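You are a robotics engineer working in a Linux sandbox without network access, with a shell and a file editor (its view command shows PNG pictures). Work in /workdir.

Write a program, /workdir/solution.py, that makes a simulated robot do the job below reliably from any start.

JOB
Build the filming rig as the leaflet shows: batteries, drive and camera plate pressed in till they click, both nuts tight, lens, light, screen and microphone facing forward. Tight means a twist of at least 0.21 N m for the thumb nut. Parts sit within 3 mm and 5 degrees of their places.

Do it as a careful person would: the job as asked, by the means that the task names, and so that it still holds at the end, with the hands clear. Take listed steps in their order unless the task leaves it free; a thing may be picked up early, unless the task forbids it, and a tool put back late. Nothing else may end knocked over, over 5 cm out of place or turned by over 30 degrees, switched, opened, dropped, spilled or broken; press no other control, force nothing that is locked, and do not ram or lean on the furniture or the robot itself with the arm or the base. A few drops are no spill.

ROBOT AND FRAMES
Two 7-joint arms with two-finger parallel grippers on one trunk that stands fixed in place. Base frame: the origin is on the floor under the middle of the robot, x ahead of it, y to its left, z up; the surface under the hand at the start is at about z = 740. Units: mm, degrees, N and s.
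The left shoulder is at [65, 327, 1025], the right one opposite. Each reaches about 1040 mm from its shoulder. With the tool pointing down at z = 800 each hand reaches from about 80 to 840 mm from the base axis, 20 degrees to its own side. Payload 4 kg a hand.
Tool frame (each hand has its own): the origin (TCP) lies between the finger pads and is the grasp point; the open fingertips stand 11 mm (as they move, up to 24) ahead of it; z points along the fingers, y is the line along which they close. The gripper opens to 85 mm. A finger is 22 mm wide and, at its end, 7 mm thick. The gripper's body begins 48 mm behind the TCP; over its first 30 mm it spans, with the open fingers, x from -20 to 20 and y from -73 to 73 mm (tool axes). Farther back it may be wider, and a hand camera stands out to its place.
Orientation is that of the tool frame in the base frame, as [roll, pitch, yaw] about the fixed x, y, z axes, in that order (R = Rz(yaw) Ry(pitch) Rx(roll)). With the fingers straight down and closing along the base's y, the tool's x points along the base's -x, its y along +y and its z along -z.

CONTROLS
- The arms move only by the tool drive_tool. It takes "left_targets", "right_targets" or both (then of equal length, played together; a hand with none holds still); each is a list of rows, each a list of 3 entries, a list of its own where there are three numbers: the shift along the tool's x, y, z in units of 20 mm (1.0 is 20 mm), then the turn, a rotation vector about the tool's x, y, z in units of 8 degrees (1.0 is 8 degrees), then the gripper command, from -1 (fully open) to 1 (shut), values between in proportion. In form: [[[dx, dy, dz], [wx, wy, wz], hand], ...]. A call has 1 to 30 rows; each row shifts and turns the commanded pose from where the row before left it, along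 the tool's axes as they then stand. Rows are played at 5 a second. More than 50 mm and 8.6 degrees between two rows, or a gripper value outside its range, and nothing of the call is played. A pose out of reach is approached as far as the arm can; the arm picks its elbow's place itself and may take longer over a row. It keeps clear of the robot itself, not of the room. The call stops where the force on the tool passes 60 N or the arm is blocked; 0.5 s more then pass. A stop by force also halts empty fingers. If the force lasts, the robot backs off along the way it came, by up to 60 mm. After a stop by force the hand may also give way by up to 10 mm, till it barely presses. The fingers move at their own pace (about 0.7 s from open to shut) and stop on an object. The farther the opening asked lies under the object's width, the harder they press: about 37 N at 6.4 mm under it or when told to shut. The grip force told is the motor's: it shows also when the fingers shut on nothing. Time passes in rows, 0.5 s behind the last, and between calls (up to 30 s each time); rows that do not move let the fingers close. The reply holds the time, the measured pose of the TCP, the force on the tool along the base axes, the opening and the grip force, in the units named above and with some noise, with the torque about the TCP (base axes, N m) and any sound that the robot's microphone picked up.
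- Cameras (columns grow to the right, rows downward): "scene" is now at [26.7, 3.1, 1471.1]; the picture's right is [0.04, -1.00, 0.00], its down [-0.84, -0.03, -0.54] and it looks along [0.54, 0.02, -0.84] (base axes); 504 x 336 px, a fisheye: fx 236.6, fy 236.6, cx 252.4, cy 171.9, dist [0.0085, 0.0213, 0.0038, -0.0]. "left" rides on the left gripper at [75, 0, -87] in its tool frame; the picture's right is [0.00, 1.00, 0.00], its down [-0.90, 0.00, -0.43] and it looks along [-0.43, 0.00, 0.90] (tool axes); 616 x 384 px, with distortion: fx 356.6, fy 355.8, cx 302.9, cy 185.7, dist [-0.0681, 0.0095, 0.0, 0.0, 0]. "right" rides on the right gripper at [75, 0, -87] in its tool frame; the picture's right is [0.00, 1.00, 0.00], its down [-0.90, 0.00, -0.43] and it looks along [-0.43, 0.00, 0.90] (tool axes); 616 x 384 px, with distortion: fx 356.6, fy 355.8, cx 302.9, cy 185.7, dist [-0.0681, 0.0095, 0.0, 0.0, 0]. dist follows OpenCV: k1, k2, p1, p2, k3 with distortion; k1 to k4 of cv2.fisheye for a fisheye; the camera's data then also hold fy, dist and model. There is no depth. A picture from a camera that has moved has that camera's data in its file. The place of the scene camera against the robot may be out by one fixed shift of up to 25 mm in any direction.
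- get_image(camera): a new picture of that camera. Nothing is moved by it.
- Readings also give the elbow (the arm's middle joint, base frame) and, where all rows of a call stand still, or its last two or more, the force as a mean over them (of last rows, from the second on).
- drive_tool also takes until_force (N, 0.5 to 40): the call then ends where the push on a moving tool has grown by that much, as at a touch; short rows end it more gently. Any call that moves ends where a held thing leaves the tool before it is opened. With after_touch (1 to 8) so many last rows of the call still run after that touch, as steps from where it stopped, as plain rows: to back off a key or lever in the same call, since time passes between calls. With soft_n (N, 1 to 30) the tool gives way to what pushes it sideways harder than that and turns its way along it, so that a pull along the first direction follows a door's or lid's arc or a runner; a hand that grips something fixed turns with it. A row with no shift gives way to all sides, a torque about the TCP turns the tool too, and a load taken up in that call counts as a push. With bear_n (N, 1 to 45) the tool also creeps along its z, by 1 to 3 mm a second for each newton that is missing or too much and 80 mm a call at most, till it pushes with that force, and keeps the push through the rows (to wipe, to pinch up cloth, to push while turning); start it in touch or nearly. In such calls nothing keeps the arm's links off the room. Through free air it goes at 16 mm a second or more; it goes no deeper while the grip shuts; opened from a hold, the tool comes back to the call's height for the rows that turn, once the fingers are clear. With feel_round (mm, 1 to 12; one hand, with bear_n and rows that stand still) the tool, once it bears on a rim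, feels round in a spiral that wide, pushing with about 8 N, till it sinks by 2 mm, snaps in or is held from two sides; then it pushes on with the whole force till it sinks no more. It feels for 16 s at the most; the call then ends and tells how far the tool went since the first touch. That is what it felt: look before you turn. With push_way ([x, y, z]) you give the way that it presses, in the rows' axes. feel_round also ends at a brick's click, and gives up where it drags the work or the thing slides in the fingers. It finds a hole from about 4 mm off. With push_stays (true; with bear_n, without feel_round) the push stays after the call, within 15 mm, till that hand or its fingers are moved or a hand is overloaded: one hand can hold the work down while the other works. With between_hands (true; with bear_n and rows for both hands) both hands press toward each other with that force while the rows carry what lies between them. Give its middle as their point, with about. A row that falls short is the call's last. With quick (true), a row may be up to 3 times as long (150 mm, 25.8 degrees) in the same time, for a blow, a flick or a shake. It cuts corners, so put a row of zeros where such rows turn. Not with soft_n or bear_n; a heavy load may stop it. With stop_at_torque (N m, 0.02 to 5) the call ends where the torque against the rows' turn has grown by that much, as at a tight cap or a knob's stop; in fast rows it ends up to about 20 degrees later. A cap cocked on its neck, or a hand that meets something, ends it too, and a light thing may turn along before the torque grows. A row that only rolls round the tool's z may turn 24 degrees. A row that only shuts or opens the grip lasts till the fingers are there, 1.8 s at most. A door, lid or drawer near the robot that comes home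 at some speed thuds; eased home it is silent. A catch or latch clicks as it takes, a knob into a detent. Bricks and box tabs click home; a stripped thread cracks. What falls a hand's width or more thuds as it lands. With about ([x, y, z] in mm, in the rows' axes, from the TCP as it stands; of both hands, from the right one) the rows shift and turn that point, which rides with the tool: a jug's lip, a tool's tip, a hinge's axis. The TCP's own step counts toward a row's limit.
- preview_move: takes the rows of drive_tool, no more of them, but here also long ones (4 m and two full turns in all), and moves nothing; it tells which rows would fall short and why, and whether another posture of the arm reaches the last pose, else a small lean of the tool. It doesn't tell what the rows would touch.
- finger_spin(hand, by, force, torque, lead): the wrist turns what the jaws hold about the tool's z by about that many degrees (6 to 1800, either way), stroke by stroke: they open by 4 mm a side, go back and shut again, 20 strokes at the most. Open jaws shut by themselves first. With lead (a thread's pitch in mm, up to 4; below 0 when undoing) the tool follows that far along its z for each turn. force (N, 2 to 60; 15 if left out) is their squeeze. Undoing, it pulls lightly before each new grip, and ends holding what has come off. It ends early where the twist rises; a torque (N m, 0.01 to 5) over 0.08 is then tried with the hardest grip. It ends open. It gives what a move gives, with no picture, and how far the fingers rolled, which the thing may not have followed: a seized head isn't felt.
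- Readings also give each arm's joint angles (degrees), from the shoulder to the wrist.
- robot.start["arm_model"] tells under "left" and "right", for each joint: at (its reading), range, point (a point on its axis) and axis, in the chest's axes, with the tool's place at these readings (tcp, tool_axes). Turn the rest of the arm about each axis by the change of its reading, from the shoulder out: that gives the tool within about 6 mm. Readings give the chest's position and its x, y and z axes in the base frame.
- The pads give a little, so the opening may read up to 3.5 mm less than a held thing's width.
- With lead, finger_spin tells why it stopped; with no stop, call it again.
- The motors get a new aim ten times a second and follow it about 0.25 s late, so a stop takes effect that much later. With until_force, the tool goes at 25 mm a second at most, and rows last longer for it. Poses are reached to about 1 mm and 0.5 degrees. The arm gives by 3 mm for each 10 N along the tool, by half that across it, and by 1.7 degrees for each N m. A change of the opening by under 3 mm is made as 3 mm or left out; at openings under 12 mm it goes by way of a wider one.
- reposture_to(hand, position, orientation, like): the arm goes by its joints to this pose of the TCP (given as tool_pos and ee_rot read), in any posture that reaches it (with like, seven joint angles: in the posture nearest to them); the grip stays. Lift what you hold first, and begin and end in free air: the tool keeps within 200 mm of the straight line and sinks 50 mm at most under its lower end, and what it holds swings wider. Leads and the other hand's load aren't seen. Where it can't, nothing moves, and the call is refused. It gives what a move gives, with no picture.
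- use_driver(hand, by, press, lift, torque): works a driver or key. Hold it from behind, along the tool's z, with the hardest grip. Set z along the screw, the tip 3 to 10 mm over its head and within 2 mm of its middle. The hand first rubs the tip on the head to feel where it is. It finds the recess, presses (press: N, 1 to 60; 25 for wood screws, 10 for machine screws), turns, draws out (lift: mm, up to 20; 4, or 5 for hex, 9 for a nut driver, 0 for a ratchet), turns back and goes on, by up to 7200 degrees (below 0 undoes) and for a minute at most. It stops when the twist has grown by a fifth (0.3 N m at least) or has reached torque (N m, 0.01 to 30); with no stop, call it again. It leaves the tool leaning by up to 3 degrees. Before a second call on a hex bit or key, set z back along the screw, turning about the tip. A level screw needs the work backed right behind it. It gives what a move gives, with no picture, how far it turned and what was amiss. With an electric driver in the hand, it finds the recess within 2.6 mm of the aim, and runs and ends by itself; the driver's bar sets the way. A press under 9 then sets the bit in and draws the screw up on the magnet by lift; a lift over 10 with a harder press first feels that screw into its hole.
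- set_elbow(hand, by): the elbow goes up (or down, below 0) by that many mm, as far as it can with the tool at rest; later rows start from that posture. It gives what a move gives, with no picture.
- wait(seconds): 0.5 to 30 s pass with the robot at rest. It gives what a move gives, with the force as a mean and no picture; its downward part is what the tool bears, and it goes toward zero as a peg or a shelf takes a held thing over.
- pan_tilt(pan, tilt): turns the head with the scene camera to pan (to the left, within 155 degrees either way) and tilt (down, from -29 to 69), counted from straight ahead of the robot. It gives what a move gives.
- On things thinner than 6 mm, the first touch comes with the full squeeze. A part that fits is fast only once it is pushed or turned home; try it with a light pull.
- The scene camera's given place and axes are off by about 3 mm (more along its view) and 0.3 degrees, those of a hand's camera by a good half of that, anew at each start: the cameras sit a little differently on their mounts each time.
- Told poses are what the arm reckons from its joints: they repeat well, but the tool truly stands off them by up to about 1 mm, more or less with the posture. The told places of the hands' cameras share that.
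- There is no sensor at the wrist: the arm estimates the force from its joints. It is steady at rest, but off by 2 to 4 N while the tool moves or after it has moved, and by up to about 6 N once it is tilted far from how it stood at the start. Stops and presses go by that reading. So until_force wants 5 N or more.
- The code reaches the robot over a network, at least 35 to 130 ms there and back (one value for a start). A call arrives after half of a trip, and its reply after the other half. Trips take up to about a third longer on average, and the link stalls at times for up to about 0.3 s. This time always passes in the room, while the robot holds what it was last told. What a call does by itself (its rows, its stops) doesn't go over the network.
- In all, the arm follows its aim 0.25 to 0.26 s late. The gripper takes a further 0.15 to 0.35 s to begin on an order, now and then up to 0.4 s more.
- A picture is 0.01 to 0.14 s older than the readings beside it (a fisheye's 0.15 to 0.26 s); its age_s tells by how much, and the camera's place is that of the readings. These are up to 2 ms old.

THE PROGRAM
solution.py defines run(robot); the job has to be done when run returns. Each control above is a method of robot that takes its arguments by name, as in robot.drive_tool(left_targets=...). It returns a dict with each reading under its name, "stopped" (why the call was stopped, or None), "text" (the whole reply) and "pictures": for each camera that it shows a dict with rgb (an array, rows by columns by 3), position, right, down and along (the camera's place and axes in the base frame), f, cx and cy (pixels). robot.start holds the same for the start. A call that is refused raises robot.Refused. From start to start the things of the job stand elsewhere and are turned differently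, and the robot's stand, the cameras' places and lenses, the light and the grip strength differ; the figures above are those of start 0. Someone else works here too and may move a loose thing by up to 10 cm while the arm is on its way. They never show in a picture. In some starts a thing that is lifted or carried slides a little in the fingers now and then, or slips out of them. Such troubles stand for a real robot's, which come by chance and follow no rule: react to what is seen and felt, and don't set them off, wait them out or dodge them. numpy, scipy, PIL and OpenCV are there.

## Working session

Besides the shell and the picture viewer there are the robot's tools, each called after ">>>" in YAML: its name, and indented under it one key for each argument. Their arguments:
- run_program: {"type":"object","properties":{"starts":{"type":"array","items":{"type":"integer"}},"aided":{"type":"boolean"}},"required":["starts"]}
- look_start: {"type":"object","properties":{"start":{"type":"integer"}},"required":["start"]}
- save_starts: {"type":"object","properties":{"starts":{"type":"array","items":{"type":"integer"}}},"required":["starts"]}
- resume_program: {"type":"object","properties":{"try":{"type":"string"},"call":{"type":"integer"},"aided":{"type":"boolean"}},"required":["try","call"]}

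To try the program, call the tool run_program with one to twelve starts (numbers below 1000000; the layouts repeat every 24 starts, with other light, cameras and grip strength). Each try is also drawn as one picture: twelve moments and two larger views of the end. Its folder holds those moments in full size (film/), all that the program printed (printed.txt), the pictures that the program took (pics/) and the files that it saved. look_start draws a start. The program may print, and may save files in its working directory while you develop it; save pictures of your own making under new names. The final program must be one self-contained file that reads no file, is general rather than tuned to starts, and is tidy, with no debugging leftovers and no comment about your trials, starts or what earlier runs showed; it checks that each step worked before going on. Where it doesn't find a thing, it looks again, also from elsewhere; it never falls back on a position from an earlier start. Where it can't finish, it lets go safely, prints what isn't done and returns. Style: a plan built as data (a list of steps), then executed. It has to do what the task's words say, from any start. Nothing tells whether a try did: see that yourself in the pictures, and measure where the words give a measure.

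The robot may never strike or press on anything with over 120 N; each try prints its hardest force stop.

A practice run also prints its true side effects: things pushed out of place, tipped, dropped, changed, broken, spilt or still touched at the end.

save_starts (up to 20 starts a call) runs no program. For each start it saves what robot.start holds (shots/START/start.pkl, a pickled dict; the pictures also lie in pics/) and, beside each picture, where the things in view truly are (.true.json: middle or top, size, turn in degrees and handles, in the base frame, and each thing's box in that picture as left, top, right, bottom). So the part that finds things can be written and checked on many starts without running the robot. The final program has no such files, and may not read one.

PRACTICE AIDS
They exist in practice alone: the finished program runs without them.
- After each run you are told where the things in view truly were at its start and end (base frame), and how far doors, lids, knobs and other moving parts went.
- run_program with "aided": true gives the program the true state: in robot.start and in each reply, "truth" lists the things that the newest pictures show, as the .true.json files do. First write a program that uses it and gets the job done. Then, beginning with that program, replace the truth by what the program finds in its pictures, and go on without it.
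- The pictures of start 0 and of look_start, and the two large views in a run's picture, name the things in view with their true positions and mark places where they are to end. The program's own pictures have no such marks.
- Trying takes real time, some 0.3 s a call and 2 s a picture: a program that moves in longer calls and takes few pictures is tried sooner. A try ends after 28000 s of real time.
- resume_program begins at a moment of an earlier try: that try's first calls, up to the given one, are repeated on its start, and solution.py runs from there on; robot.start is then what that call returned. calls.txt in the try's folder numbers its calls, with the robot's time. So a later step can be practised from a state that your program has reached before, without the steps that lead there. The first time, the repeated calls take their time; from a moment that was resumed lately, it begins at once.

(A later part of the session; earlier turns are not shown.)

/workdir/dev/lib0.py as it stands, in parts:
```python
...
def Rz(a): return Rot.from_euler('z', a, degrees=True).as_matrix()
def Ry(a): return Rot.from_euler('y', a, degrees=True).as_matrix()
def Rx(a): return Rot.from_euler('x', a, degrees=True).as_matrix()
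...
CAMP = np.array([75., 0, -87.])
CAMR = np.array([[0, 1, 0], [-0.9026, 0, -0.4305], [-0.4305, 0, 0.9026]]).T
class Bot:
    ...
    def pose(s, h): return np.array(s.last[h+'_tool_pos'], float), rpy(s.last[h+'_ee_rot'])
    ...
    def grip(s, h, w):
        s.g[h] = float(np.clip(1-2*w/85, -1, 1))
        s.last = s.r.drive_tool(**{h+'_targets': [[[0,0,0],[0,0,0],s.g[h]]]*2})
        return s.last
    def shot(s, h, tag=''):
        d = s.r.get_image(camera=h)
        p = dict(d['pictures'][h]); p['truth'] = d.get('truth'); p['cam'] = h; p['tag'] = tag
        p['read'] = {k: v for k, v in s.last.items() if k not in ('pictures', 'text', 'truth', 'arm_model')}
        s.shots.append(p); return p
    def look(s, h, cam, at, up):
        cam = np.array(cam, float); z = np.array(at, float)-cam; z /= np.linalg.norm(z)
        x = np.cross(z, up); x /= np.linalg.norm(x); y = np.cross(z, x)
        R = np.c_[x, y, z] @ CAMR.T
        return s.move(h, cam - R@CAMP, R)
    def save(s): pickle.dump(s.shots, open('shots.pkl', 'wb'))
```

>>> run_program:
  starts: [0]
  aided: true

```text
start 0: the program ran to its end; ended at 12 s after 12 calls; force stops 0; side effects: none; picture: runs/004_start0/film.png
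truly, at the start (base frame, mm): rig base middle [438.0, 33.0, 814.0], turned -89.0 degrees; wooden grip middle [526.0, 336.0, 798.0], turned -68.0 degrees; wooden grip middle [558.0, -233.0, 798.0], turned 106.0 degrees; video camera middle [377.0, 397.0, 784.0], turned -45.0 degrees; top bar middle [460.0, -384.0, 764.0], turned 173.0 degrees; video light middle [575.0, -162.0, 784.0], turned -173.0 degrees; warm filter middle [531.0, 425.0, 779.0], turned 1.0 degrees; sound receiver middle [582.0, 228.0, 776.0], turned 151.0 degrees; microphone cradle middle [317.0, -97.0, 770.0], turned -83.0 degrees; microphone middle [454.0, -267.0, 766.0], turned -89.0 degrees; rig battery middle [634.0, 165.0, 761.0], turned 39.0 degrees; thumb nut middle [337.0, 267.0, 755.0], turned -31.0 degrees; rig battery middle [622.0, 74.0, 761.0], turned -152.0 degrees; thumb nut middle [475.0, -308.0, 755.0], turned -86.0 degrees; video drive middle [590.0, -54.0, 778.0], turned 1.0 degrees; camera plate middle [317.0, 185.0, 758.0], turned -161.0 degrees
truly, at the end (base frame, mm): rig base middle [438.0, 33.0, 814.0], turned -89.0 degrees; wooden grip middle [526.0, 336.0, 798.0], turned -68.0 degrees; wooden grip middle [558.0, -233.0, 798.0], turned 106.0 degrees; video camera middle [377.0, 397.0, 784.0], turned -45.0 degrees; top bar middle [460.0, -384.0, 764.0], turned 173.0 degrees; video light middle [575.0, -162.0, 784.0], turned -173.0 degrees; warm filter middle [531.0, 425.0, 779.0], turned 1.0 degrees; sound receiver middle [582.0, 228.0, 776.0], turned 151.0 degrees; microphone cradle middle [317.0, -97.0, 770.0], turned -83.0 degrees; microphone middle [454.0, -267.0, 766.0], turned -89.0 degrees; rig battery middle [634.0, 165.0, 761.0], turned 39.0 degrees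; thumb nut middle [337.0, 267.0, 755.0], turned -31.0 degrees; rig battery middle [622.0, 74.0, 761.0], turned -152.0 degrees; thumb nut middle [475.0, -308.0, 755.0], turned -86.0 degrees; video drive middle [590.0, -54.0, 778.0], turned 1.0 degrees; camera plate middle [317.0, 185.0, 758.0], turned -161.0 degrees
'foot_top_z': [748.0, 808.0]}, {'name': 'camera plate', 'centre': [317.0, 185.0, 758.0], 'size': [50.0, 38.0, 21.0], 'yaw': -161.0, 'tilt': 0, 'foot_top_z': [748.0, 769.0]}]} []
{'stopped': None, 'text': 'taken', 'taken': '', 'truth': [{'name': 'rig base', 'centre': [438.0, 33.0, 814.0], 'size': [270.0, 150.0, 133.0], 'yaw': -89.0, 'tilt': 0, 'foot_top_z': [748.0, 881.0]}, {'name': 'wooden grip', 'centre': [526.0, 336.0, 798.0], 'size': [33.0, 33.0, 100.0], 'yaw': -68.0, 'tilt': 0, 'foot_top_z': [748.0, 848.0]}, {'name': 'wooden grip', 'centre': [558.0, -233.0, 798.0], 'size': [33.0, 33.0, 100.0], 'yaw': 106.0, 'tilt': 0, 'foot_top_z': [748.0, 848.0]}, {'name': 'video camera', 'centre': [377.0, 397.0, 784.0], 'size': [112.0, 81.0, 72.0], 'yaw': -45.0, 'tilt': 0, 'foot_top_z': [748.0, 820.0]}, {'name': 'top bar', 'centre': [460.0, -384.0, 764.0], 'size': [256.0, 36.0, 21.0], 'yaw': 173.0, 'tilt': 3, 'foot_top_z': [748.0, 781.0]}, {'name': 'video light', 'centre': [575.0, -162.0, 784.0], 'size': [72.0, 26.0, 72.0], 'yaw': -173.0, 'tilt': 0, 'foot_top_z': [748.0, 820.0]}, {'name': 'warm filter', 'centre': [531.0, 425.0, 779.0], 'size': [64.0, 3.0, 62.0], 'yaw': 1.0, 'tilt': 0, 'foot_top_z': [748.0, 810.0]}, {'name': 'sound receiver', 'centre': [582.0, 228.0, 776.0], 'size': [36.0, 18.0, 56.0], 'yaw': 151.0, 'tilt': 0, 'foot_top_z': [748.0, 804.0]}, {'name': 'microphone cradle', 'centre': [317.0, -97.0, 770.0], 'size': [30.0, 45.0, 45.0], 'yaw': -83.0, 'tilt': 0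, 'foot_top_z': [748.0, 793.0]}, {'name': 'microphone', 'centre': [454.0, -267.0, 766.0], 'size': [26.0, 129.0, 26.0], 'yaw': -89.0, 'tilt': 0, 'foot_top_z': [753.0, 779.0]}, {'name': 'rig battery', 'centre': [634.0, 165.0, 761.0], 'size': [56.0, 36.0, 26.0], 'yaw': 39.0, 'tilt': 0, 'foot_top_z': [748.0, 774.0]}, {'name': 'thumb nut', 'centre': [337.0, 267.0, 755.0], 'size': [29.0, 29.0, 14.0], 'yaw': -31.0, 'tilt': 0, 'foot_top_z': [748.0, 762.0]}, {'name': 'rig battery', 'centre': [622.0, 74.0, 761.0], 'size': [56.0, 36.0, 26.0], 'yaw': -152.0, 'tilt': 0, 'foot_top_z': [748.0, 774.0]}, {'name': 'thumb nut', 'centre': [475.0, -308.0, 755.0], 'size': [29.0, 29.0, 14.0], 'yaw': -86.0, 'tilt': 0, 'foot_top_z': [748.0, 762.0]}, {'name': 'video drive', 'centre': [590.0, -54.0, 778.0], 'size': [50.0, 12.0, 60.0], 'yaw': 1.0, 'tilt': 0, 'foot_top_z': [748.0, 808.0]}, {'name': 'camera plate', 'centre': [317.0, 185.0, 758.0], 'size': [50.0, 38.0, 21.0], 'yaw': -161.0, 'tilt': 0, 'foot_top_z': [748.0, 769.0]}]}
```

```bash
cd /workdir; ls -R runs/004_start0 | head -50; head -c 2200 runs/004_start0/printed.txt; cat runs/004_start0/calls.txt | cut -c1-200; python3 -c "
from PIL import Image
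import glob
f=sorted(glob.glob('runs/004_start0/pics/*right.png'));print(f)
ims=[Image.open(x).rotate(180) for x in f[-4:]]
W=Image.new('RGB',(616*2,384*2))
for i,m in zip((0,1,3,2),ims): W.paste(m,(616*(i%2),384*(i//2)))
W.resize((1848,1152),Image.LANCZOS).save('dev/m.png')"
```

```text
runs/004_start0:
calls.txt
film
film.png
pics
printed.txt
shots.pkl
solution.py

runs/004_start0/film:
00_0s.png
01_0s.png
02_6s.png
03_6s.png
04_6s.png
05_6s.png
06_12s.png
07_12s.png
08_12s.png
09_12s.png
10_12s.png
11_12s.png

runs/004_start0/pics:
000_left.json
000_left.png
000_right.json
000_right.png
000_scene.json
000_scene.png
004_right.json
004_right.png
006_right.json
006_right.png
008_right.json
008_right.png
010_right.json
010_right.png
013_right.json
013_right.png
014_right.json
014_right.png
/workdir/runs/004_start0 ['.link', 'solution.py', 'printed.txt', 'pics']
clock: 6.1
left_tool_pos: [423.8, 340.6, 1086.5]
left_ee_rot: [180.0, 0.1, -179.9]
left_contact_force: [0.1, 0.1, 0.3]
left_torque: [-0.03, 0.02, 0.01]
left_grip_width: 85.1
left_grip_force: 0.1
left_joint angles: [122.2, -45.3, 69.7, 92.8, 43.1, 102.2, 131.1]
left_elbow: [225.0, 574.0, 1324.9]
right_tool_pos: [591.8, -359.6, 1056.3]
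right_ee_rot: [-179.9, 37.0, 179.8]
right_contact_force: [-0.8, -0.1, 0.2]
right_torque: [0.15, -0.19, -0.04]
right_grip_width: 85.1
right_grip_force: 0.1
right_joint angles: [-52.1, 17.0, -59.3, 105.8, 31.3, 30.8, 156.4]
right_elbow: [126.0, -427.9, 1429.0]
right joints allow a turn about the tool's z of: [360.0, -50.0]
chest position: [-0.1, -0.0, 1024.7]
chest axes: [[1.0, 0.0, 0.0], [0.0, 1.0, 0.0], [0.0, 0.0, 1.0]]
head pan, tilt: [2.1, 57.6]
clock: 7.5
left_tool_pos: [423.7, 340.5, 1086.5]
left_ee_rot: [180.0, 0.1, -179.9]
left_contact_force: [0.7, -0.2, 0.3]
left_torque: [0.02, 0.04, 0.0]
left_grip_width: 85.1
left_grip_force: 0.0
left_joint angles: [122.2, -45.3, 69.7, 92.8, 43.1, 102.2, 131.1]
left_elbow: [225.0, 574.0, 1324.9]
right_tool_pos: [713.6, -279.8, 1047.9]
right_ee_rot: [179.9, 43.1, -179.8]
right_contact_force: [-0.7, -0.8, 0.6]
right_torque: [0.23, -0.21, 0.02]
right_grip_width: 85.1
right_grip_force: 0.0
right_joint angles: [-20.0, 28.0, -39.3, 92.4, 51.9, 29.9, 133.1]
right_elbow: [240.1, -403.1, 1398.0]
right joints allow a turn about the tool's z of: [360.0, -50.0]
chest position: [-0.1, -0.0, 1024.7]
chest axes: [[1.0, 0.0001, 0.0], [-0.0001, 1.0, 0.0], [0.0, 0.0, 1.0]]
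head pan, tilt: [2.1, 57.6]
clock: 8.8
left_tool_pos: [423.9, 340.5, 1086.4]
left_ee_rot: [-179.9, 0.0, -179.9]
left_contact_force: [0.8, -0.2, 0.2]
left_torque: [0.04, 0.06, 0.03]
left_grip_width: 85.1
left_grip_force: 0.1
left_joint angles: [122.3, -45.3, 69.7, 92.7, 43.0, 102.2, 131.1]
left_elbow: [226.1, 574.1, 1325.1]
right_tool_pos: [715.3, -440.2, 1049.2]
right_ee_rot: [-179.9, 43.4, -179.6]
right_contact_force: [-0.6, 0.8, 0.8]
right_torque: [0.14, -0.15, -0.16]
right_grip_width: 85.1
right_grip_force: 0.2
right_joint angles: [-46.7, 33.9, -52.7, 89.9, 43.4, 281 4.3 s drive_tool
2 6.1 s drive_tool
3 6.1 s get_image
4 7.5 s drive_tool
5 7.5 s get_image
6 8.8 s drive_tool
7 8.9 s get_image
8 10.2 s drive_tool
9 10.2 s get_image
10 11.6 s drive_tool
11 11.6 s get_image
12 11.6 s get_image
['runs/004_start0/pics/000_right.png', 'runs/004_start0/pics/004_right.png', 'runs/004_start0/pics/006_right.png', 'runs/004_start0/pics/008_right.png', 'runs/004_start0/pics/010_right.png', 'runs/004_start0/pics/013_right.png', 'runs/004_start0/pics/014_right.png']
```

View /workdir/dev/m.png

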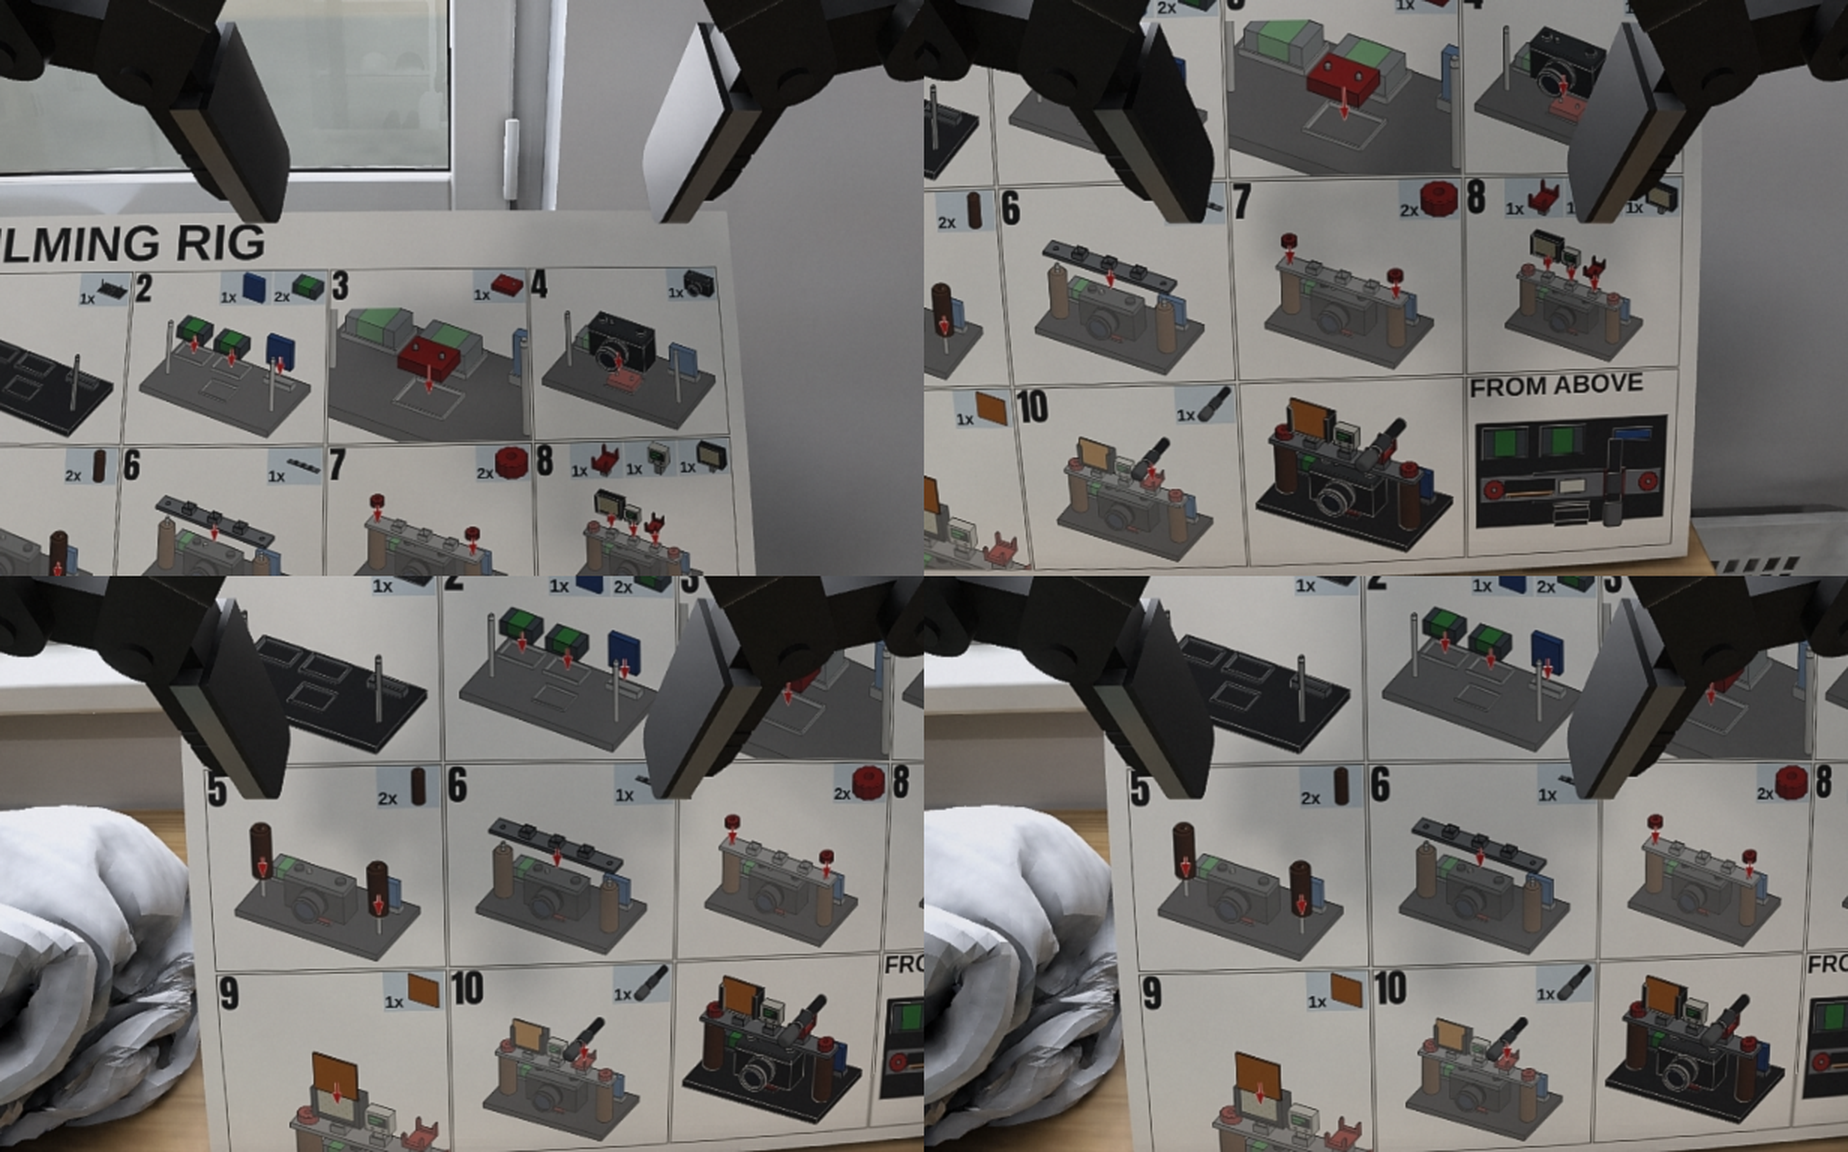

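View /workdir/runs/004_start0/film.png

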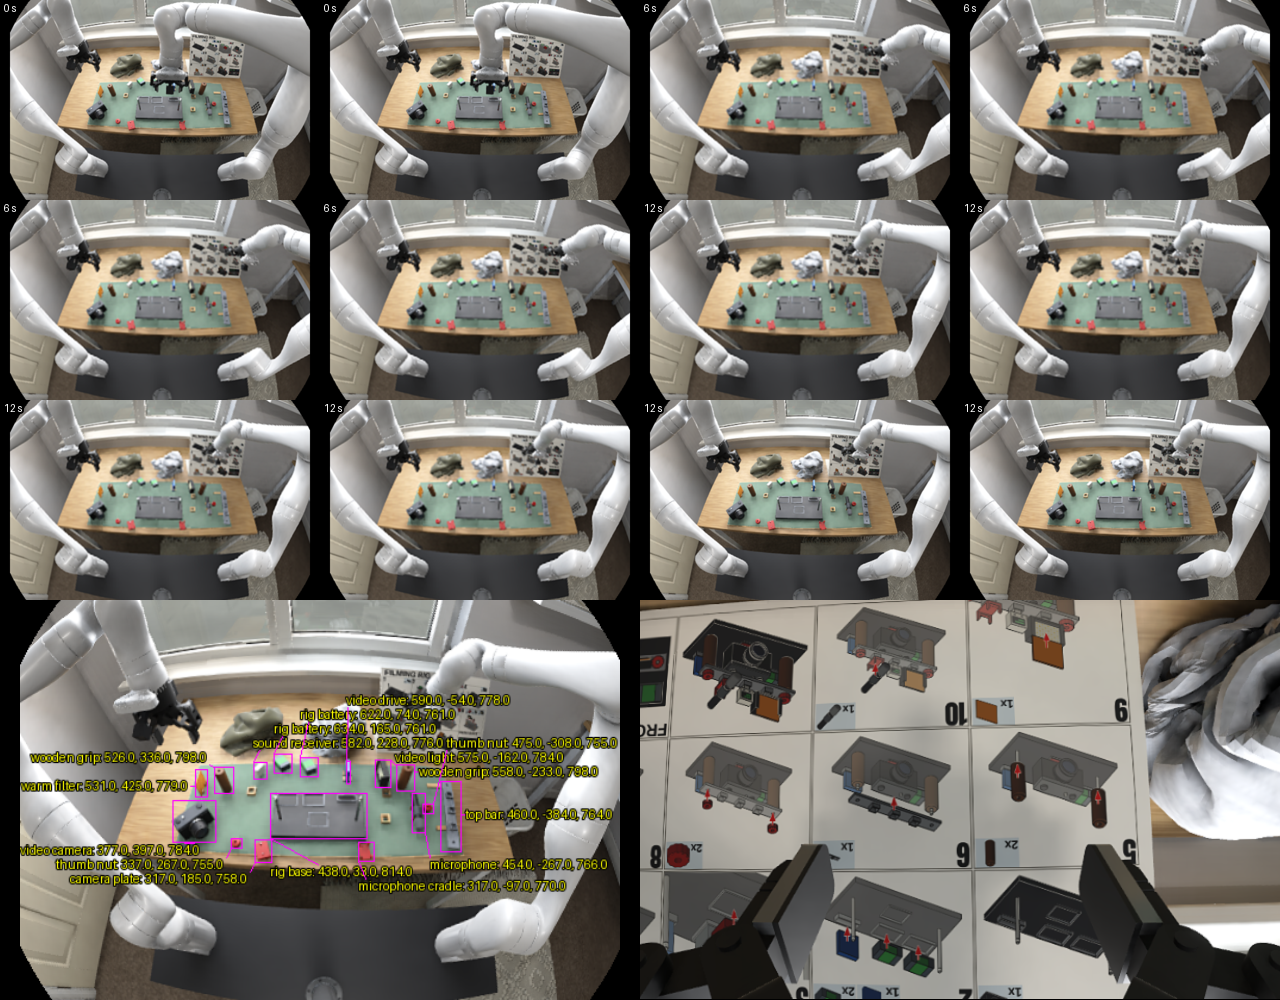

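```bash
cd /workdir; cat >> dev/lib0.py <<'E'

SH={'left':np.array([60,330.]),'right':np.array([60,-330.])}
def wrap(a): return (a+180)%360-180
def azim(h,p): return np.degrees(np.arctan2(p[1]-SH[h][1],p[0]-SH[h][0]))
def down(phi,lean=0): return Rz(phi)@Ry(-lean)@np.diag([1.,-1,-1])
def split(R):
    z=R[:,2]; ax=np.cross([0,0,-1.],z); s=np.linalg.norm(ax)
    sw=ax/s*np.arctan2(s,-z[2]) if s>1e-9 else np.zeros(3)
    Q=Rot.from_rotvec(-sw).as_matrix()@R
    return sw,np.degrees(np.arctan2(Q[1,0],Q[0,0]))
def go(s,h,p,R,step=45.,ang=8.,**k):
    p=np.array(p,float);p0,R0=s.pose(h); s0,f0=split(R0); s1,f1=split(R)
    sg=1 if h=='right' else -1
    j=sg*s.last[h+'_joint angles'][6]
    f0=azim(h,p0)+j+wrap(f0-azim(h,p0)-j); f1=azim(h,p)+wrap(f1-azim(h,p))
    n=int(max(1,np.ceil(np.linalg.norm(p-p0)/step),np.ceil((abs(f1-f0)+np.degrees(np.linalg.norm(s1-s0)))/ang)))
    rows=[];Ra=R0
    for i in range(1,n+1):
        t=i/n;Rb=Rot.from_rotvec(s0+(s1-s0)*t).as_matrix()@down(f0+(f1-f0)*t)
        rows.append([(Ra.T@(p-p0)/n/20).tolist(),(np.degrees(Rot.from_matrix(Ra.T@Rb).as_rotvec())/8).tolist(),s.g[h]]);Ra=Rb
    for i in range(0,n,30):
        s.last=s.r.drive_tool(**{h+'_targets':rows[i:i+30]},**k)
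        if s.last['stopped']: print('STOP',s.last['stopped']);break
    q,Q=s.pose(h)
    print(h,'go',p.round(),round(f1),'err',(q-p).round(1),np.degrees(Rot.from_matrix(Q@R.T).as_rotvec()).round(1),s.last[h+'_joint angles'],s.last['clock'])
    return s.last
Bot.go=go
E
cat dev/lib0.py > solution.py; cat >> solution.py <<'E'
def run(robot):
    t0=time.time()
    b=Bot(robot)
    b.go('left',[400,520,1100],down(0,25))
    b.go('right',[400,-560,1100],down(0,25))
    b.last=robot.pan_tilt(pan=0,tilt=55); print(b.last['text'][-300:], list(b.last['pictures']))
    b.shot('scene')
    for y in (450,250,50):
        b.go('left',[440,y,1080],down(0,25)); b.shot('left')
    b.go('left',[400,520,1100],down(0,25))
    for y in (-500,-330,-150):
        b.go('right',[440,y,1080],down(0,25)); b.shot('right')
    b.save(); print(time.time()-t0)
E
```

```text
(no output)
```

>>> run_program:
  starts: [0,1]
  aided: true

```text
start 0: the program ran to its end; ended at 26 s after 17 calls; force stops 0; side effects: none; picture: runs/005_start0/film.png
truly, at the start (base frame, mm): rig base middle [438.0, 33.0, 814.0], turned -89.0 degrees; wooden grip middle [526.0, 336.0, 798.0], turned -68.0 degrees; wooden grip middle [558.0, -233.0, 798.0], turned 106.0 degrees; video camera middle [377.0, 397.0, 784.0], turned -45.0 degrees; top bar middle [460.0, -384.0, 764.0], turned 173.0 degrees; video light middle [575.0, -162.0, 784.0], turned -173.0 degrees; warm filter middle [531.0, 425.0, 779.0], turned 1.0 degrees; sound receiver middle [582.0, 228.0, 776.0], turned 151.0 degrees; microphone cradle middle [317.0, -97.0, 770.0], turned -83.0 degrees; microphone middle [454.0, -267.0, 766.0], turned -89.0 degrees; rig battery middle [634.0, 165.0, 761.0], turned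 39.0 degrees; thumb nut middle [337.0, 267.0, 755.0], turned -31.0 degrees; rig battery middle [622.0, 74.0, 761.0], turned -152.0 degrees; thumb nut middle [475.0, -308.0, 755.0], turned -86.0 degrees; video drive middle [590.0, -54.0, 778.0], turned 1.0 degrees; camera plate middle [317.0, 185.0, 758.0], turned -161.0 degrees
truly, at the end (base frame, mm): rig base middle [438.0, 33.0, 814.0], turned -89.0 degrees; wooden grip middle [526.0, 336.0, 798.0], turned -68.0 degrees; wooden grip middle [558.0, -233.0, 798.0], turned 106.0 degrees; video camera middle [377.0, 397.0, 784.0], turned -45.0 degrees; top bar middle [460.0, -384.0, 764.0], turned 173.0 degrees; video light middle [575.0, -162.0, 784.0], turned -173.0 degrees; warm filter middle [531.0, 425.0, 779.0], turned 1.0 degrees; sound receiver middle [582.0, 228.0, 776.0], turned 151.0 degrees; microphone cradle middle [317.0, -97.0, 770.0], turned -83.0 degrees; microphone middle [454.0, -267.0, 766.0], turned -89.0 degrees; rig battery middle [634.0, 165.0, 761.0], turned 39.0 degrees; thumb nut middle [337.0, 267.0, 755.0], turned -31.0 degrees; rig battery middle [622.0, 74.0, 761.0], turned -152.0 degrees; thumb nut middle [475.0, -308.0, 755.0], turned -86.0 degrees; video drive middle [590.0, -54.0, 778.0], turned 1.0 degrees; camera plate middle [317.0, 185.0, 758.0], turned -161.0 degrees
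left go [ 400.  520. 1100.] 0 err [0.  0.4 0.1] [-0.1 -0.   0.1] [49.1, -22.9, 66.5, 106.7, 14.6, 59.1, 15.2] 5.8
right go [ 400. -560. 1100.] 0 err [-0.6 -0.3 -0.5] [ 0.1 -0.1  0. ] [2.6, -1.2, 50.6, 102.9, -19.9, 62.1, 55.0] 11.6
orque: [0.05, 0.01, -0.07]
right_grip_width: 85.1
right_grip_force: 0.1
right_joint angles: [2.7, -1.2, 50.5, 102.9, -19.8, 62.1, 54.9]
right_elbow: [56.1, -338.0, 1446.0]
chest position: [-0.1, -0.0, 1024.7]
chest axes: [[1.0, 0.0, 0.0], [0.0, 1.0, 0.0], [0.0, 0.0, 1.0]]
head pan, tilt: [0.1, 55.1] []
left go [ 440.  450. 1080.] 0 err [ 0.3 -0.5 -0.6] [ 0.2  0.2 -0.1] [52.9, -14.7, 64.2, 110.6, 9.9, 51.7, 9.1] 13.6
left go [ 440.  250. 1080.] 0 err [0.4 0.  1.4] [-0.1 -0.2  0.3] [50.5, -7.6, 28.8, 111.6, 15.8, 52.2, -28.7] 15.4
left go [ 440.   50. 1080.] 0 err [0.3 1.  1. ] [-0.2 -0.1 -0.1] [63.4, 9.3, 18.4, 95.6, 17.2, 58.6, -52.4] 17.7
left go [ 400.  520. 1100.] 0 err [-0.5 -1.9  0.3] [-0.2 -0.1 -0.1] [55.0, -28.5, 65.1, 106.9, 22.9, 61.5, 6.3] 21.3
right go [ 440. -500. 1080.] 0 err [ 0.2  0.4 -0.8] [-0.1  0.2 -0.1] [8.3, -1.6, 42.1, 106.9, -15.4, 54.2, 40.6] 22.3
right go [ 440. -330. 1080.] 0 err [-0.9  0.8  0.4] [-0.3  0.1 -0.1] [17.2, -8.1, 14.4, 112.7, 4.3, 50.4, -4.5] 23.7
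right go [ 440. -150. 1080.] 0 err [ 0.1 -1.3  0.9] [ 0.5 -0.2  0.2] [27.4, 0.4, -7.7, 105.2, 17.1, 54.3, -42.5] 25.9
21.430206060409546

start 1: the program ran to its end; ended at 27 s after 17 calls; force stops 0; side effects: none; picture: runs/005_start1/film.png
truly, at the start (base frame, mm): rig base middle [493.0, -96.0, 814.0], turned -90.0 degrees; wooden grip middle [681.0, 38.0, 798.0], turned -113.0 degrees; wooden grip middle [656.0, -327.0, 798.0], turned 31.0 degrees; video camera middle [466.0, 369.0, 781.0], turned -146.0 degrees; top bar middle [353.0, -356.0, 756.0], turned -91.0 degrees; video light middle [602.0, -352.0, 784.0], turned 82.0 degrees; warm filter middle [594.0, 294.0, 779.0], turned 0.0 degrees; sound receiver middle [695.0, -77.0, 776.0], turned 160.0 degrees; microphone cradle middle [462.0, -341.0, 770.0], turned -54.0 degrees; microphone middle [542.0, -450.0, 761.0], turned -84.0 degrees; rig battery middle [593.0, 218.0, 761.0], turned 175.0 degrees; thumb nut middle [365.0, 96.0, 755.0], turned -16.0 degrees; rig battery middle [651.0, 139.0, 761.0], turned 94.0 degrees; thumb nut middle [453.0, -526.0, 755.0], turned 6.0 degrees; video drive middle [642.0, -186.0, 778.0], turned 0.0 degrees; camera plate middle [367.0, -4.0, 758.0], turned 116.0 degrees
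truly, at the end (base frame, mm): rig base middle [493.0, -96.0, 814.0], turned -90.0 degrees; wooden grip middle [681.0, 38.0, 798.0], turned -113.0 degrees; wooden grip middle [656.0, -327.0, 798.0], turned 31.0 degrees; video camera middle [466.0, 369.0, 781.0], turned -146.0 degrees; top bar middle [353.0, -356.0, 756.0], turned -91.0 degrees; video light middle [602.0, -352.0, 784.0], turned 82.0 degrees; warm filter middle [594.0, 294.0, 779.0], turned 0.0 degrees; sound receiver middle [695.0, -77.0, 776.0], turned 160.0 degrees; microphone cradle middle [462.0, -341.0, 770.0], turned -54.0 degrees; microphone middle [542.0, -450.0, 761.0], turned -84.0 degrees; rig battery middle [593.0, 218.0, 761.0], turned 175.0 degrees; thumb nut middle [365.0, 96.0, 755.0], turned -16.0 degrees; rig battery middle [651.0, 139.0, 761.0], turned 94.0 degrees; thumb nut middle [453.0, -526.0, 755.0], turned 6.0 degrees; video drive middle [642.0, -186.0, 778.0], turned 0.0 degrees; camera plate middle [367.0, -4.0, 758.0], turned 116.0 degrees
left go [ 400.  520. 1100.] 0 err [ 0.2  0.3 -0.5] [-0.1  0.1 -0. ] [-40.9, -3.3, 1.6, 105.2, -19.0, 60.7, 49.3] 5.8
right go [ 400. -560. 1100.] 0 err [-0.1 -0.2  0.7] [-0.1  0.  -0. ] [-51.6, 0.5, -3.7, 101.4, -20.7, 62.3, 55.0] 11.6
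orque: [0.22, 0.05, 0.09]
right_grip_width: 85.3
right_grip_force: 0.0
right_joint angles: [-51.6, 0.5, -3.6, 101.4, -20.8, 62.4, 55.2]
right_elbow: [58.1, -336.0, 1446.1]
chest position: [-0.0, -0.1, 1024.6]
chest axes: [[1.0, 0.0, 0.0], [0.0, 1.0, 0.0], [0.0, 0.0, 1.0]]
head pan, tilt: [0.1, 55.0] []
left go [ 440.  450. 1080.] 0 err [-0.2  0.4  0.4] [ 0.   0.1 -0.2] [-34.0, -3.4, -7.3, 108.8, -14.3, 52.8, 33.2] 14.8
left go [ 440.  250. 1080.] 0 err [ 0.9  0.1 -0.1] [0.1 0.  0.4] [-25.9, -6.0, -38.5, 109.8, 2.7, 50.6, -14.8] 16.6
left go [ 440.   50. 1080.] 0 err [-0.1 -0.7 -0.8] [ 0.1  0.1 -0.1] [8.2, 15.9, -51.6, 93.5, 36.6, 66.4, -69.3] 18.4
left go [ 400.  520. 1100.] 0 err [ 0.4  1.5 -1.6] [-0.3 -0.1 -0.1] [-24.0, -3.7, 17.8, 105.8, -18.1, 60.1, 48.6] 21.7
right go [ 440. -500. 1080.] 0 err [-0.5 -1.  -0.6] [-0.  -0.1 -0. ] [-44.5, 0.1, -9.7, 105.7, -17.3, 54.4, 42.5] 23.5
right go [ 440. -330. 1080.] 0 err [-0.5  0.5  0.6] [-0.3 -0.1 -0.1] [-36.9, -8.2, -31.1, 111.7, -8.0, 50.4, 8.7] 25.0
right go [ 440. -150. 1080.] 0 err [-0.9  1.1  1.1] [-0.1 -0.1  0.1] [-22.8, 4.1, -61.7, 103.5, 22.9, 56.3, -47.8] 26.8
21.732266902923584
```

```bash
cd /workdir; ls runs
```

```text
002_start1
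004_start0
005_start0
005_start1
```

```bash
cd /workdir
cat > dev/mont.py <<'E'
import sys,pickle,numpy as np,cv2
def mont(ims,cols,out='/workdir/dev/m.png',sc=1.0):
    h=max(i.shape[0] for i in ims);w=max(i.shape[1] for i in ims);rows=-(-len(ims)//cols)
    W=np.zeros((rows*h,cols*w,3),np.uint8)
    for k,i in enumerate(ims): W[k//cols*h:k//cols*h+i.shape[0],k%cols*w:k%cols*w+i.shape[1]]=i
    if sc!=1: W=cv2.resize(W,None,fx=sc,fy=sc,interpolation=cv2.INTER_AREA if sc<1 else cv2.INTER_CUBIC)
    cv2.imwrite(out,W[...,::-1])
if __name__=='__main__':
    S=pickle.load(open(sys.argv[1]+'/shots.pkl','rb'))
    idx=eval(sys.argv[2]);mont([S[i]['rgb'] for i in idx],int(sys.argv[3]),sc=float(sys.argv[4]) if len(sys.argv)>4 else 1)
E
python3 dev/mont.py runs/005_start0 "range(1,7)" 3
```

```text
(no output)
```

View /workdir/dev/m.png

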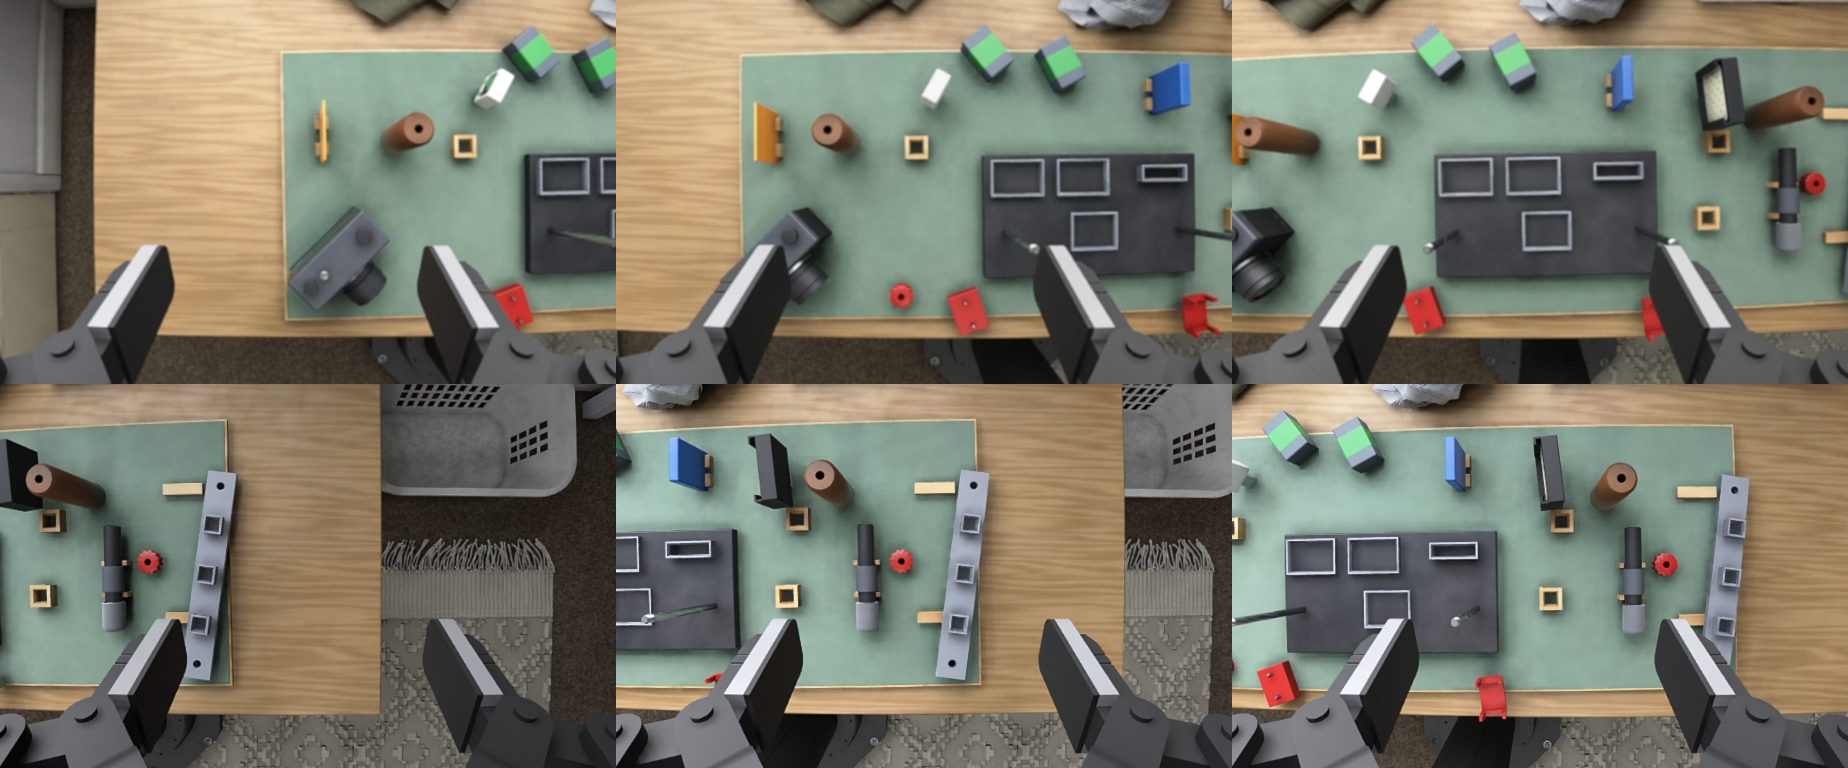

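```bash
cd /workdir; sed -i "s/^    print(h,'go'/    log(h,'go'/" dev/lib0.py; cat >> dev/lib0.py <<'E'
def log(*a):
    with open('log.txt','a') as f: print(*a,file=f)
def lookat(s,h,cam,at,up):
    cam = np.array(cam, float); z = np.array(at, float)-cam; z /= np.linalg.norm(z)
    x = np.cross(z, up); x /= np.linalg.norm(x); y = np.cross(z, x)
    R = np.c_[x, y, z] @ CAMR.T
    return s.go(h, cam - R@CAMP, R)
Bot.look=lookat
def still(s,h,n=2):
    s.last=s.r.drive_tool(**{h+'_targets':[[[0,0,0],[0,0,0],s.g[h]]]*n});return s.last
Bot.still=still
E
cat dev/lib0.py > solution.py; cat >> solution.py <<'E'
def run(robot):
    t0=time.time()
    b=Bot(robot)
    T=robot.start['truth']
    park={'left':[400,520,1100],'right':[400,-560,1100]}
    for h in park: b.go(h,park[h],down(0,25))
    G={'video camera':(46,806,70),'camera plate':(38,767,30),'thumb nut':(29,767,15),'wooden grip':(33,835,30),'warm filter':(3,805,35),'sound receiver':(18,800,25),'rig battery':(36,774,30),
       'video drive':(12,803,30),'microphone cradle':(30,785,25),'video light':(26,815,40),'microphone':(22,775,65),'top bar':(36,772,60)}
    try:
      t=[t for t in T if t['name']=='rig base'][0];c=np.array(t['centre'])
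      for dy,f,l in [(-70,0,25),(70,0,25),(-70,-70,0),(70,120,0),(0,0,-20),(0,-120,-10)]:
        b.go('right',[c[0]+20,c[1]+dy,925],down(f,l));b.still('right');b.shot('right','rig base')
      b.go('right',park['right'],down(0,25))
      for n,(w,z,rad) in G.items():
        t=[t for t in T if t['name']==n][0];c=np.array(t['centre'])
        h='left' if c[1]>0 else 'right';o='right' if h=='left' else 'left';sg=1 if h=='left' else -1
        f=t['yaw']+(90 if n in('microphone','microphone cradle') else 0)
        if n=='video camera': c=c+Rz(t['yaw'])@[-32,17,0]
        if abs(wrap(f-azim(h,c)))>90: f+=180
        b.grip(h,85)
        top=max(t['foot_top_z'][1]+25,790)
        if n in('video light','microphone','warm filter'): top=875
        b.go(h,[c[0],c[1],960],down(f))
        b.go(h,[c[0],c[1],top],down(f));b.still(h);b.shot(h,n)
        b.go(h,np.array([c[0],c[1],top+5])-Rz(f)@[25,0,0],down(f,25));b.still(h);b.shot(h,n)
        b.go(h,[c[0],c[1],top],down(f))
        b.grip(h,w+16)
        b.go(h,[c[0],c[1],z],down(f),step=15,until_force=8);b.grip(h,0);b.still(h,3)
        log(n,b.last[h+'_grip_width'],b.last[h+'_grip_force'],b.last[h+'_contact_force'])
        b.go(h,[c[0],c[1],1000],down(f));b.still(h);b.shot(h,n)
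        log(n,b.last[h+'_grip_width'],b.last[h+'_grip_force'],b.last[h+'_contact_force'])
        P=np.array([480,sg*60,1080.]);C=P+[0,0,c[2]-z]
        D=135+rad
        b.go(h,P,down(0))
        b.look(o,C+[0,-sg*D,0],C,[0,0,-1]);b.still(h);b.shot(o,n)
        if n!='top bar':
            for a in (-sg*90,-sg*180,0):
                b.go(h,P,down(a))
                if a: b.still(h);b.shot(o,n)
        b.look(o,C+[0,-sg*(D+(25 if n in('wooden grip',) else 0)),0],C,[0,0,-1])
        R=Rx(-sg*80)@down(0)
        b.go(h,C-R[:,2]*(z-c[2]),R);b.still(h);b.shot(o,n)
        b.go(h,P,down(0))
        b.go(o,[480,-sg*300,1120],b.pose(o)[1])
        b.go(h,[c[0],c[1],1000],down(f))
        b.go(h,[c[0],c[1],z+30],down(f))
        b.go(h,[c[0],c[1],z],down(f),step=5,until_force=8);b.grip(h,w+16);b.still(h)
        b.go(h,[c[0],c[1],1000],down(f))
    finally:
      b.save(); print(time.time()-t0)
E
```

```text
(no output)
```

>>> run_program:
  starts: [0]
  aided: true

```text
start 0: the program ran to its end; ended at 723 s after 482 calls; force stops 0; side effects: none; picture: runs/006_start0/film.png
truly, at the start (base frame, mm): rig base middle [438.0, 33.0, 814.0], turned -89.0 degrees; wooden grip middle [526.0, 336.0, 798.0], turned -68.0 degrees; wooden grip middle [558.0, -233.0, 798.0], turned 106.0 degrees; video camera middle [377.0, 397.0, 784.0], turned -45.0 degrees; top bar middle [460.0, -384.0, 764.0], turned 173.0 degrees; video light middle [575.0, -162.0, 784.0], turned -173.0 degrees; warm filter middle [531.0, 425.0, 779.0], turned 1.0 degrees; sound receiver middle [582.0, 228.0, 776.0], turned 151.0 degrees; microphone cradle middle [317.0, -97.0, 770.0], turned -83.0 degrees; microphone middle [454.0, -267.0, 766.0], turned -89.0 degrees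; rig battery middle [634.0, 165.0, 761.0], turned 39.0 degrees; thumb nut middle [337.0, 267.0, 755.0], turned -31.0 degrees; rig battery middle [622.0, 74.0, 761.0], turned -152.0 degrees; thumb nut middle [475.0, -308.0, 755.0], turned -86.0 degrees; video drive middle [590.0, -54.0, 778.0], turned 1.0 degrees; camera plate middle [317.0, 185.0, 758.0], turned -161.0 degrees
truly, at the end (base frame, mm): rig base middle [438.0, 33.0, 814.0], turned -89.0 degrees; wooden grip middle [526.0, 336.0, 798.0], turned -68.0 degrees; wooden grip middle [558.0, -233.0, 798.0], turned 106.0 degrees; video camera middle [378.0, 395.0, 784.0], turned -44.0 degrees; top bar middle [459.0, -383.0, 764.0], turned 173.0 degrees; video light middle [574.0, -158.0, 784.0], turned -173.0 degrees; warm filter middle [531.0, 425.0, 779.0], turned 1.0 degrees; sound receiver middle [582.0, 228.0, 776.0], turned 151.0 degrees; microphone cradle middle [317.0, -97.0, 770.0], turned -83.0 degrees; microphone middle [454.0, -267.0, 766.0], turned -89.0 degrees; rig battery middle [633.0, 165.0, 761.0], turned 39.0 degrees; thumb nut middle [335.0, 268.0, 755.0], turned -31.0 degrees; rig battery middle [622.0, 74.0, 761.0], turned -152.0 degrees; thumb nut middle [475.0, -308.0, 755.0], turned -86.0 degrees; video drive middle [581.0, -27.0, 761.0], turned 0.0 degrees; camera plate middle [316.0, 185.0, 758.0], turned -160.0 degrees
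STOP stopped in row 3 (left hand): the force on the tool changed by as much as was asked; the commanded pose now lies on the row's line, as far along as the tool got
STOP stopped in row 2 (left hand): the force on the tool changed by as much as was asked; the commanded pose now lies on the row's line, as far along as the tool got
STOP stopped in row 6 (left hand): the force on the tool changed by as much as was asked; the commanded pose now lies on the row's line, as far along as the tool got
STOP stopped in row 2 (left hand): the force on the tool changed by as much as was asked; the commanded pose now lies on the row's line, as far along as the tool got
STOP stopped in row 21 (left hand): the arm was blocked (hand on the other arm); the commanded pose is now the measured one
STOP stopped in row 7 (left hand): the force on the tool changed by as much as was asked; the commanded pose now lies on the row's line, as far along as the tool got
769.4533455371857
```

```bash
cd /workdir; grep -v ' go ' runs/006_start0/log.txt; python3 -c "
import pickle
S=pickle.load(open('runs/006_start0/shots.pkl','rb'))
p=None
for i,s in enumerate(S):
    if s['tag']!=p: print(i,s['tag'])
    p=s['tag']
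"; python3 dev/mont.py runs/006_start0 "[0,1,2,3,4,6,7,8,9,10,11,12]" 3
```

```text
video camera 45.1 36.5 [-1.4, -2.0, 7.3]
video camera 45.1 37.0 [0.7, -1.0, -6.2]
camera plate 38.1 36.8 [-0.7, 0.3, 5.5]
camera plate 38.1 36.8 [0.3, -0.4, -2.1]
thumb nut 28.9 37.0 [-0.4, -1.7, 5.0]
thumb nut 28.9 36.5 [-1.7, -0.4, 0.5]
wooden grip 32.9 36.7 [0.7, -1.0, 0.7]
wooden grip 32.9 36.8 [0.0, -0.6, -0.3]
warm filter 3.0 31.7 [0.3, -2.0, 0.4]
warm filter 3.0 31.8 [1.2, -1.0, 0.4]
sound receiver 18.1 36.5 [-0.9, -0.4, 1.1]
sound receiver 18.1 36.5 [-0.3, -0.2, 0.3]
rig battery 35.9 36.8 [0.6, -0.5, -0.7]
rig battery 35.9 36.7 [0.3, -0.4, -1.5]
video drive 11.8 36.9 [0.0, -0.7, 0.9]
video drive 11.8 36.9 [-0.6, 0.1, -0.1]
microphone cradle 29.6 37.3 [0.6, 0.0, 1.0]
microphone cradle 29.6 36.9 [-0.8, 0.4, -0.3]
video light 18.1 37.1 [0.3, -0.2, 3.0]
video light 18.1 36.7 [-0.4, 0.9, -0.1]
microphone 24.1 37.1 [0.2, 0.0, 2.3]
microphone 24.1 37.3 [0.1, 0.3, 0.4]
top bar 35.9 36.2 [-1.3, -0.7, 4.9]
top bar 35.9 36.6 [-0.7, -0.3, -1.1]
0 rig base
6 video camera
13 camera plate
20 thumb nut
27 wooden grip
34 warm filter
41 sound receiver
48 rig battery
55 video drive
62 microphone cradle
69 video light
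76 microphone
83 top bar
```

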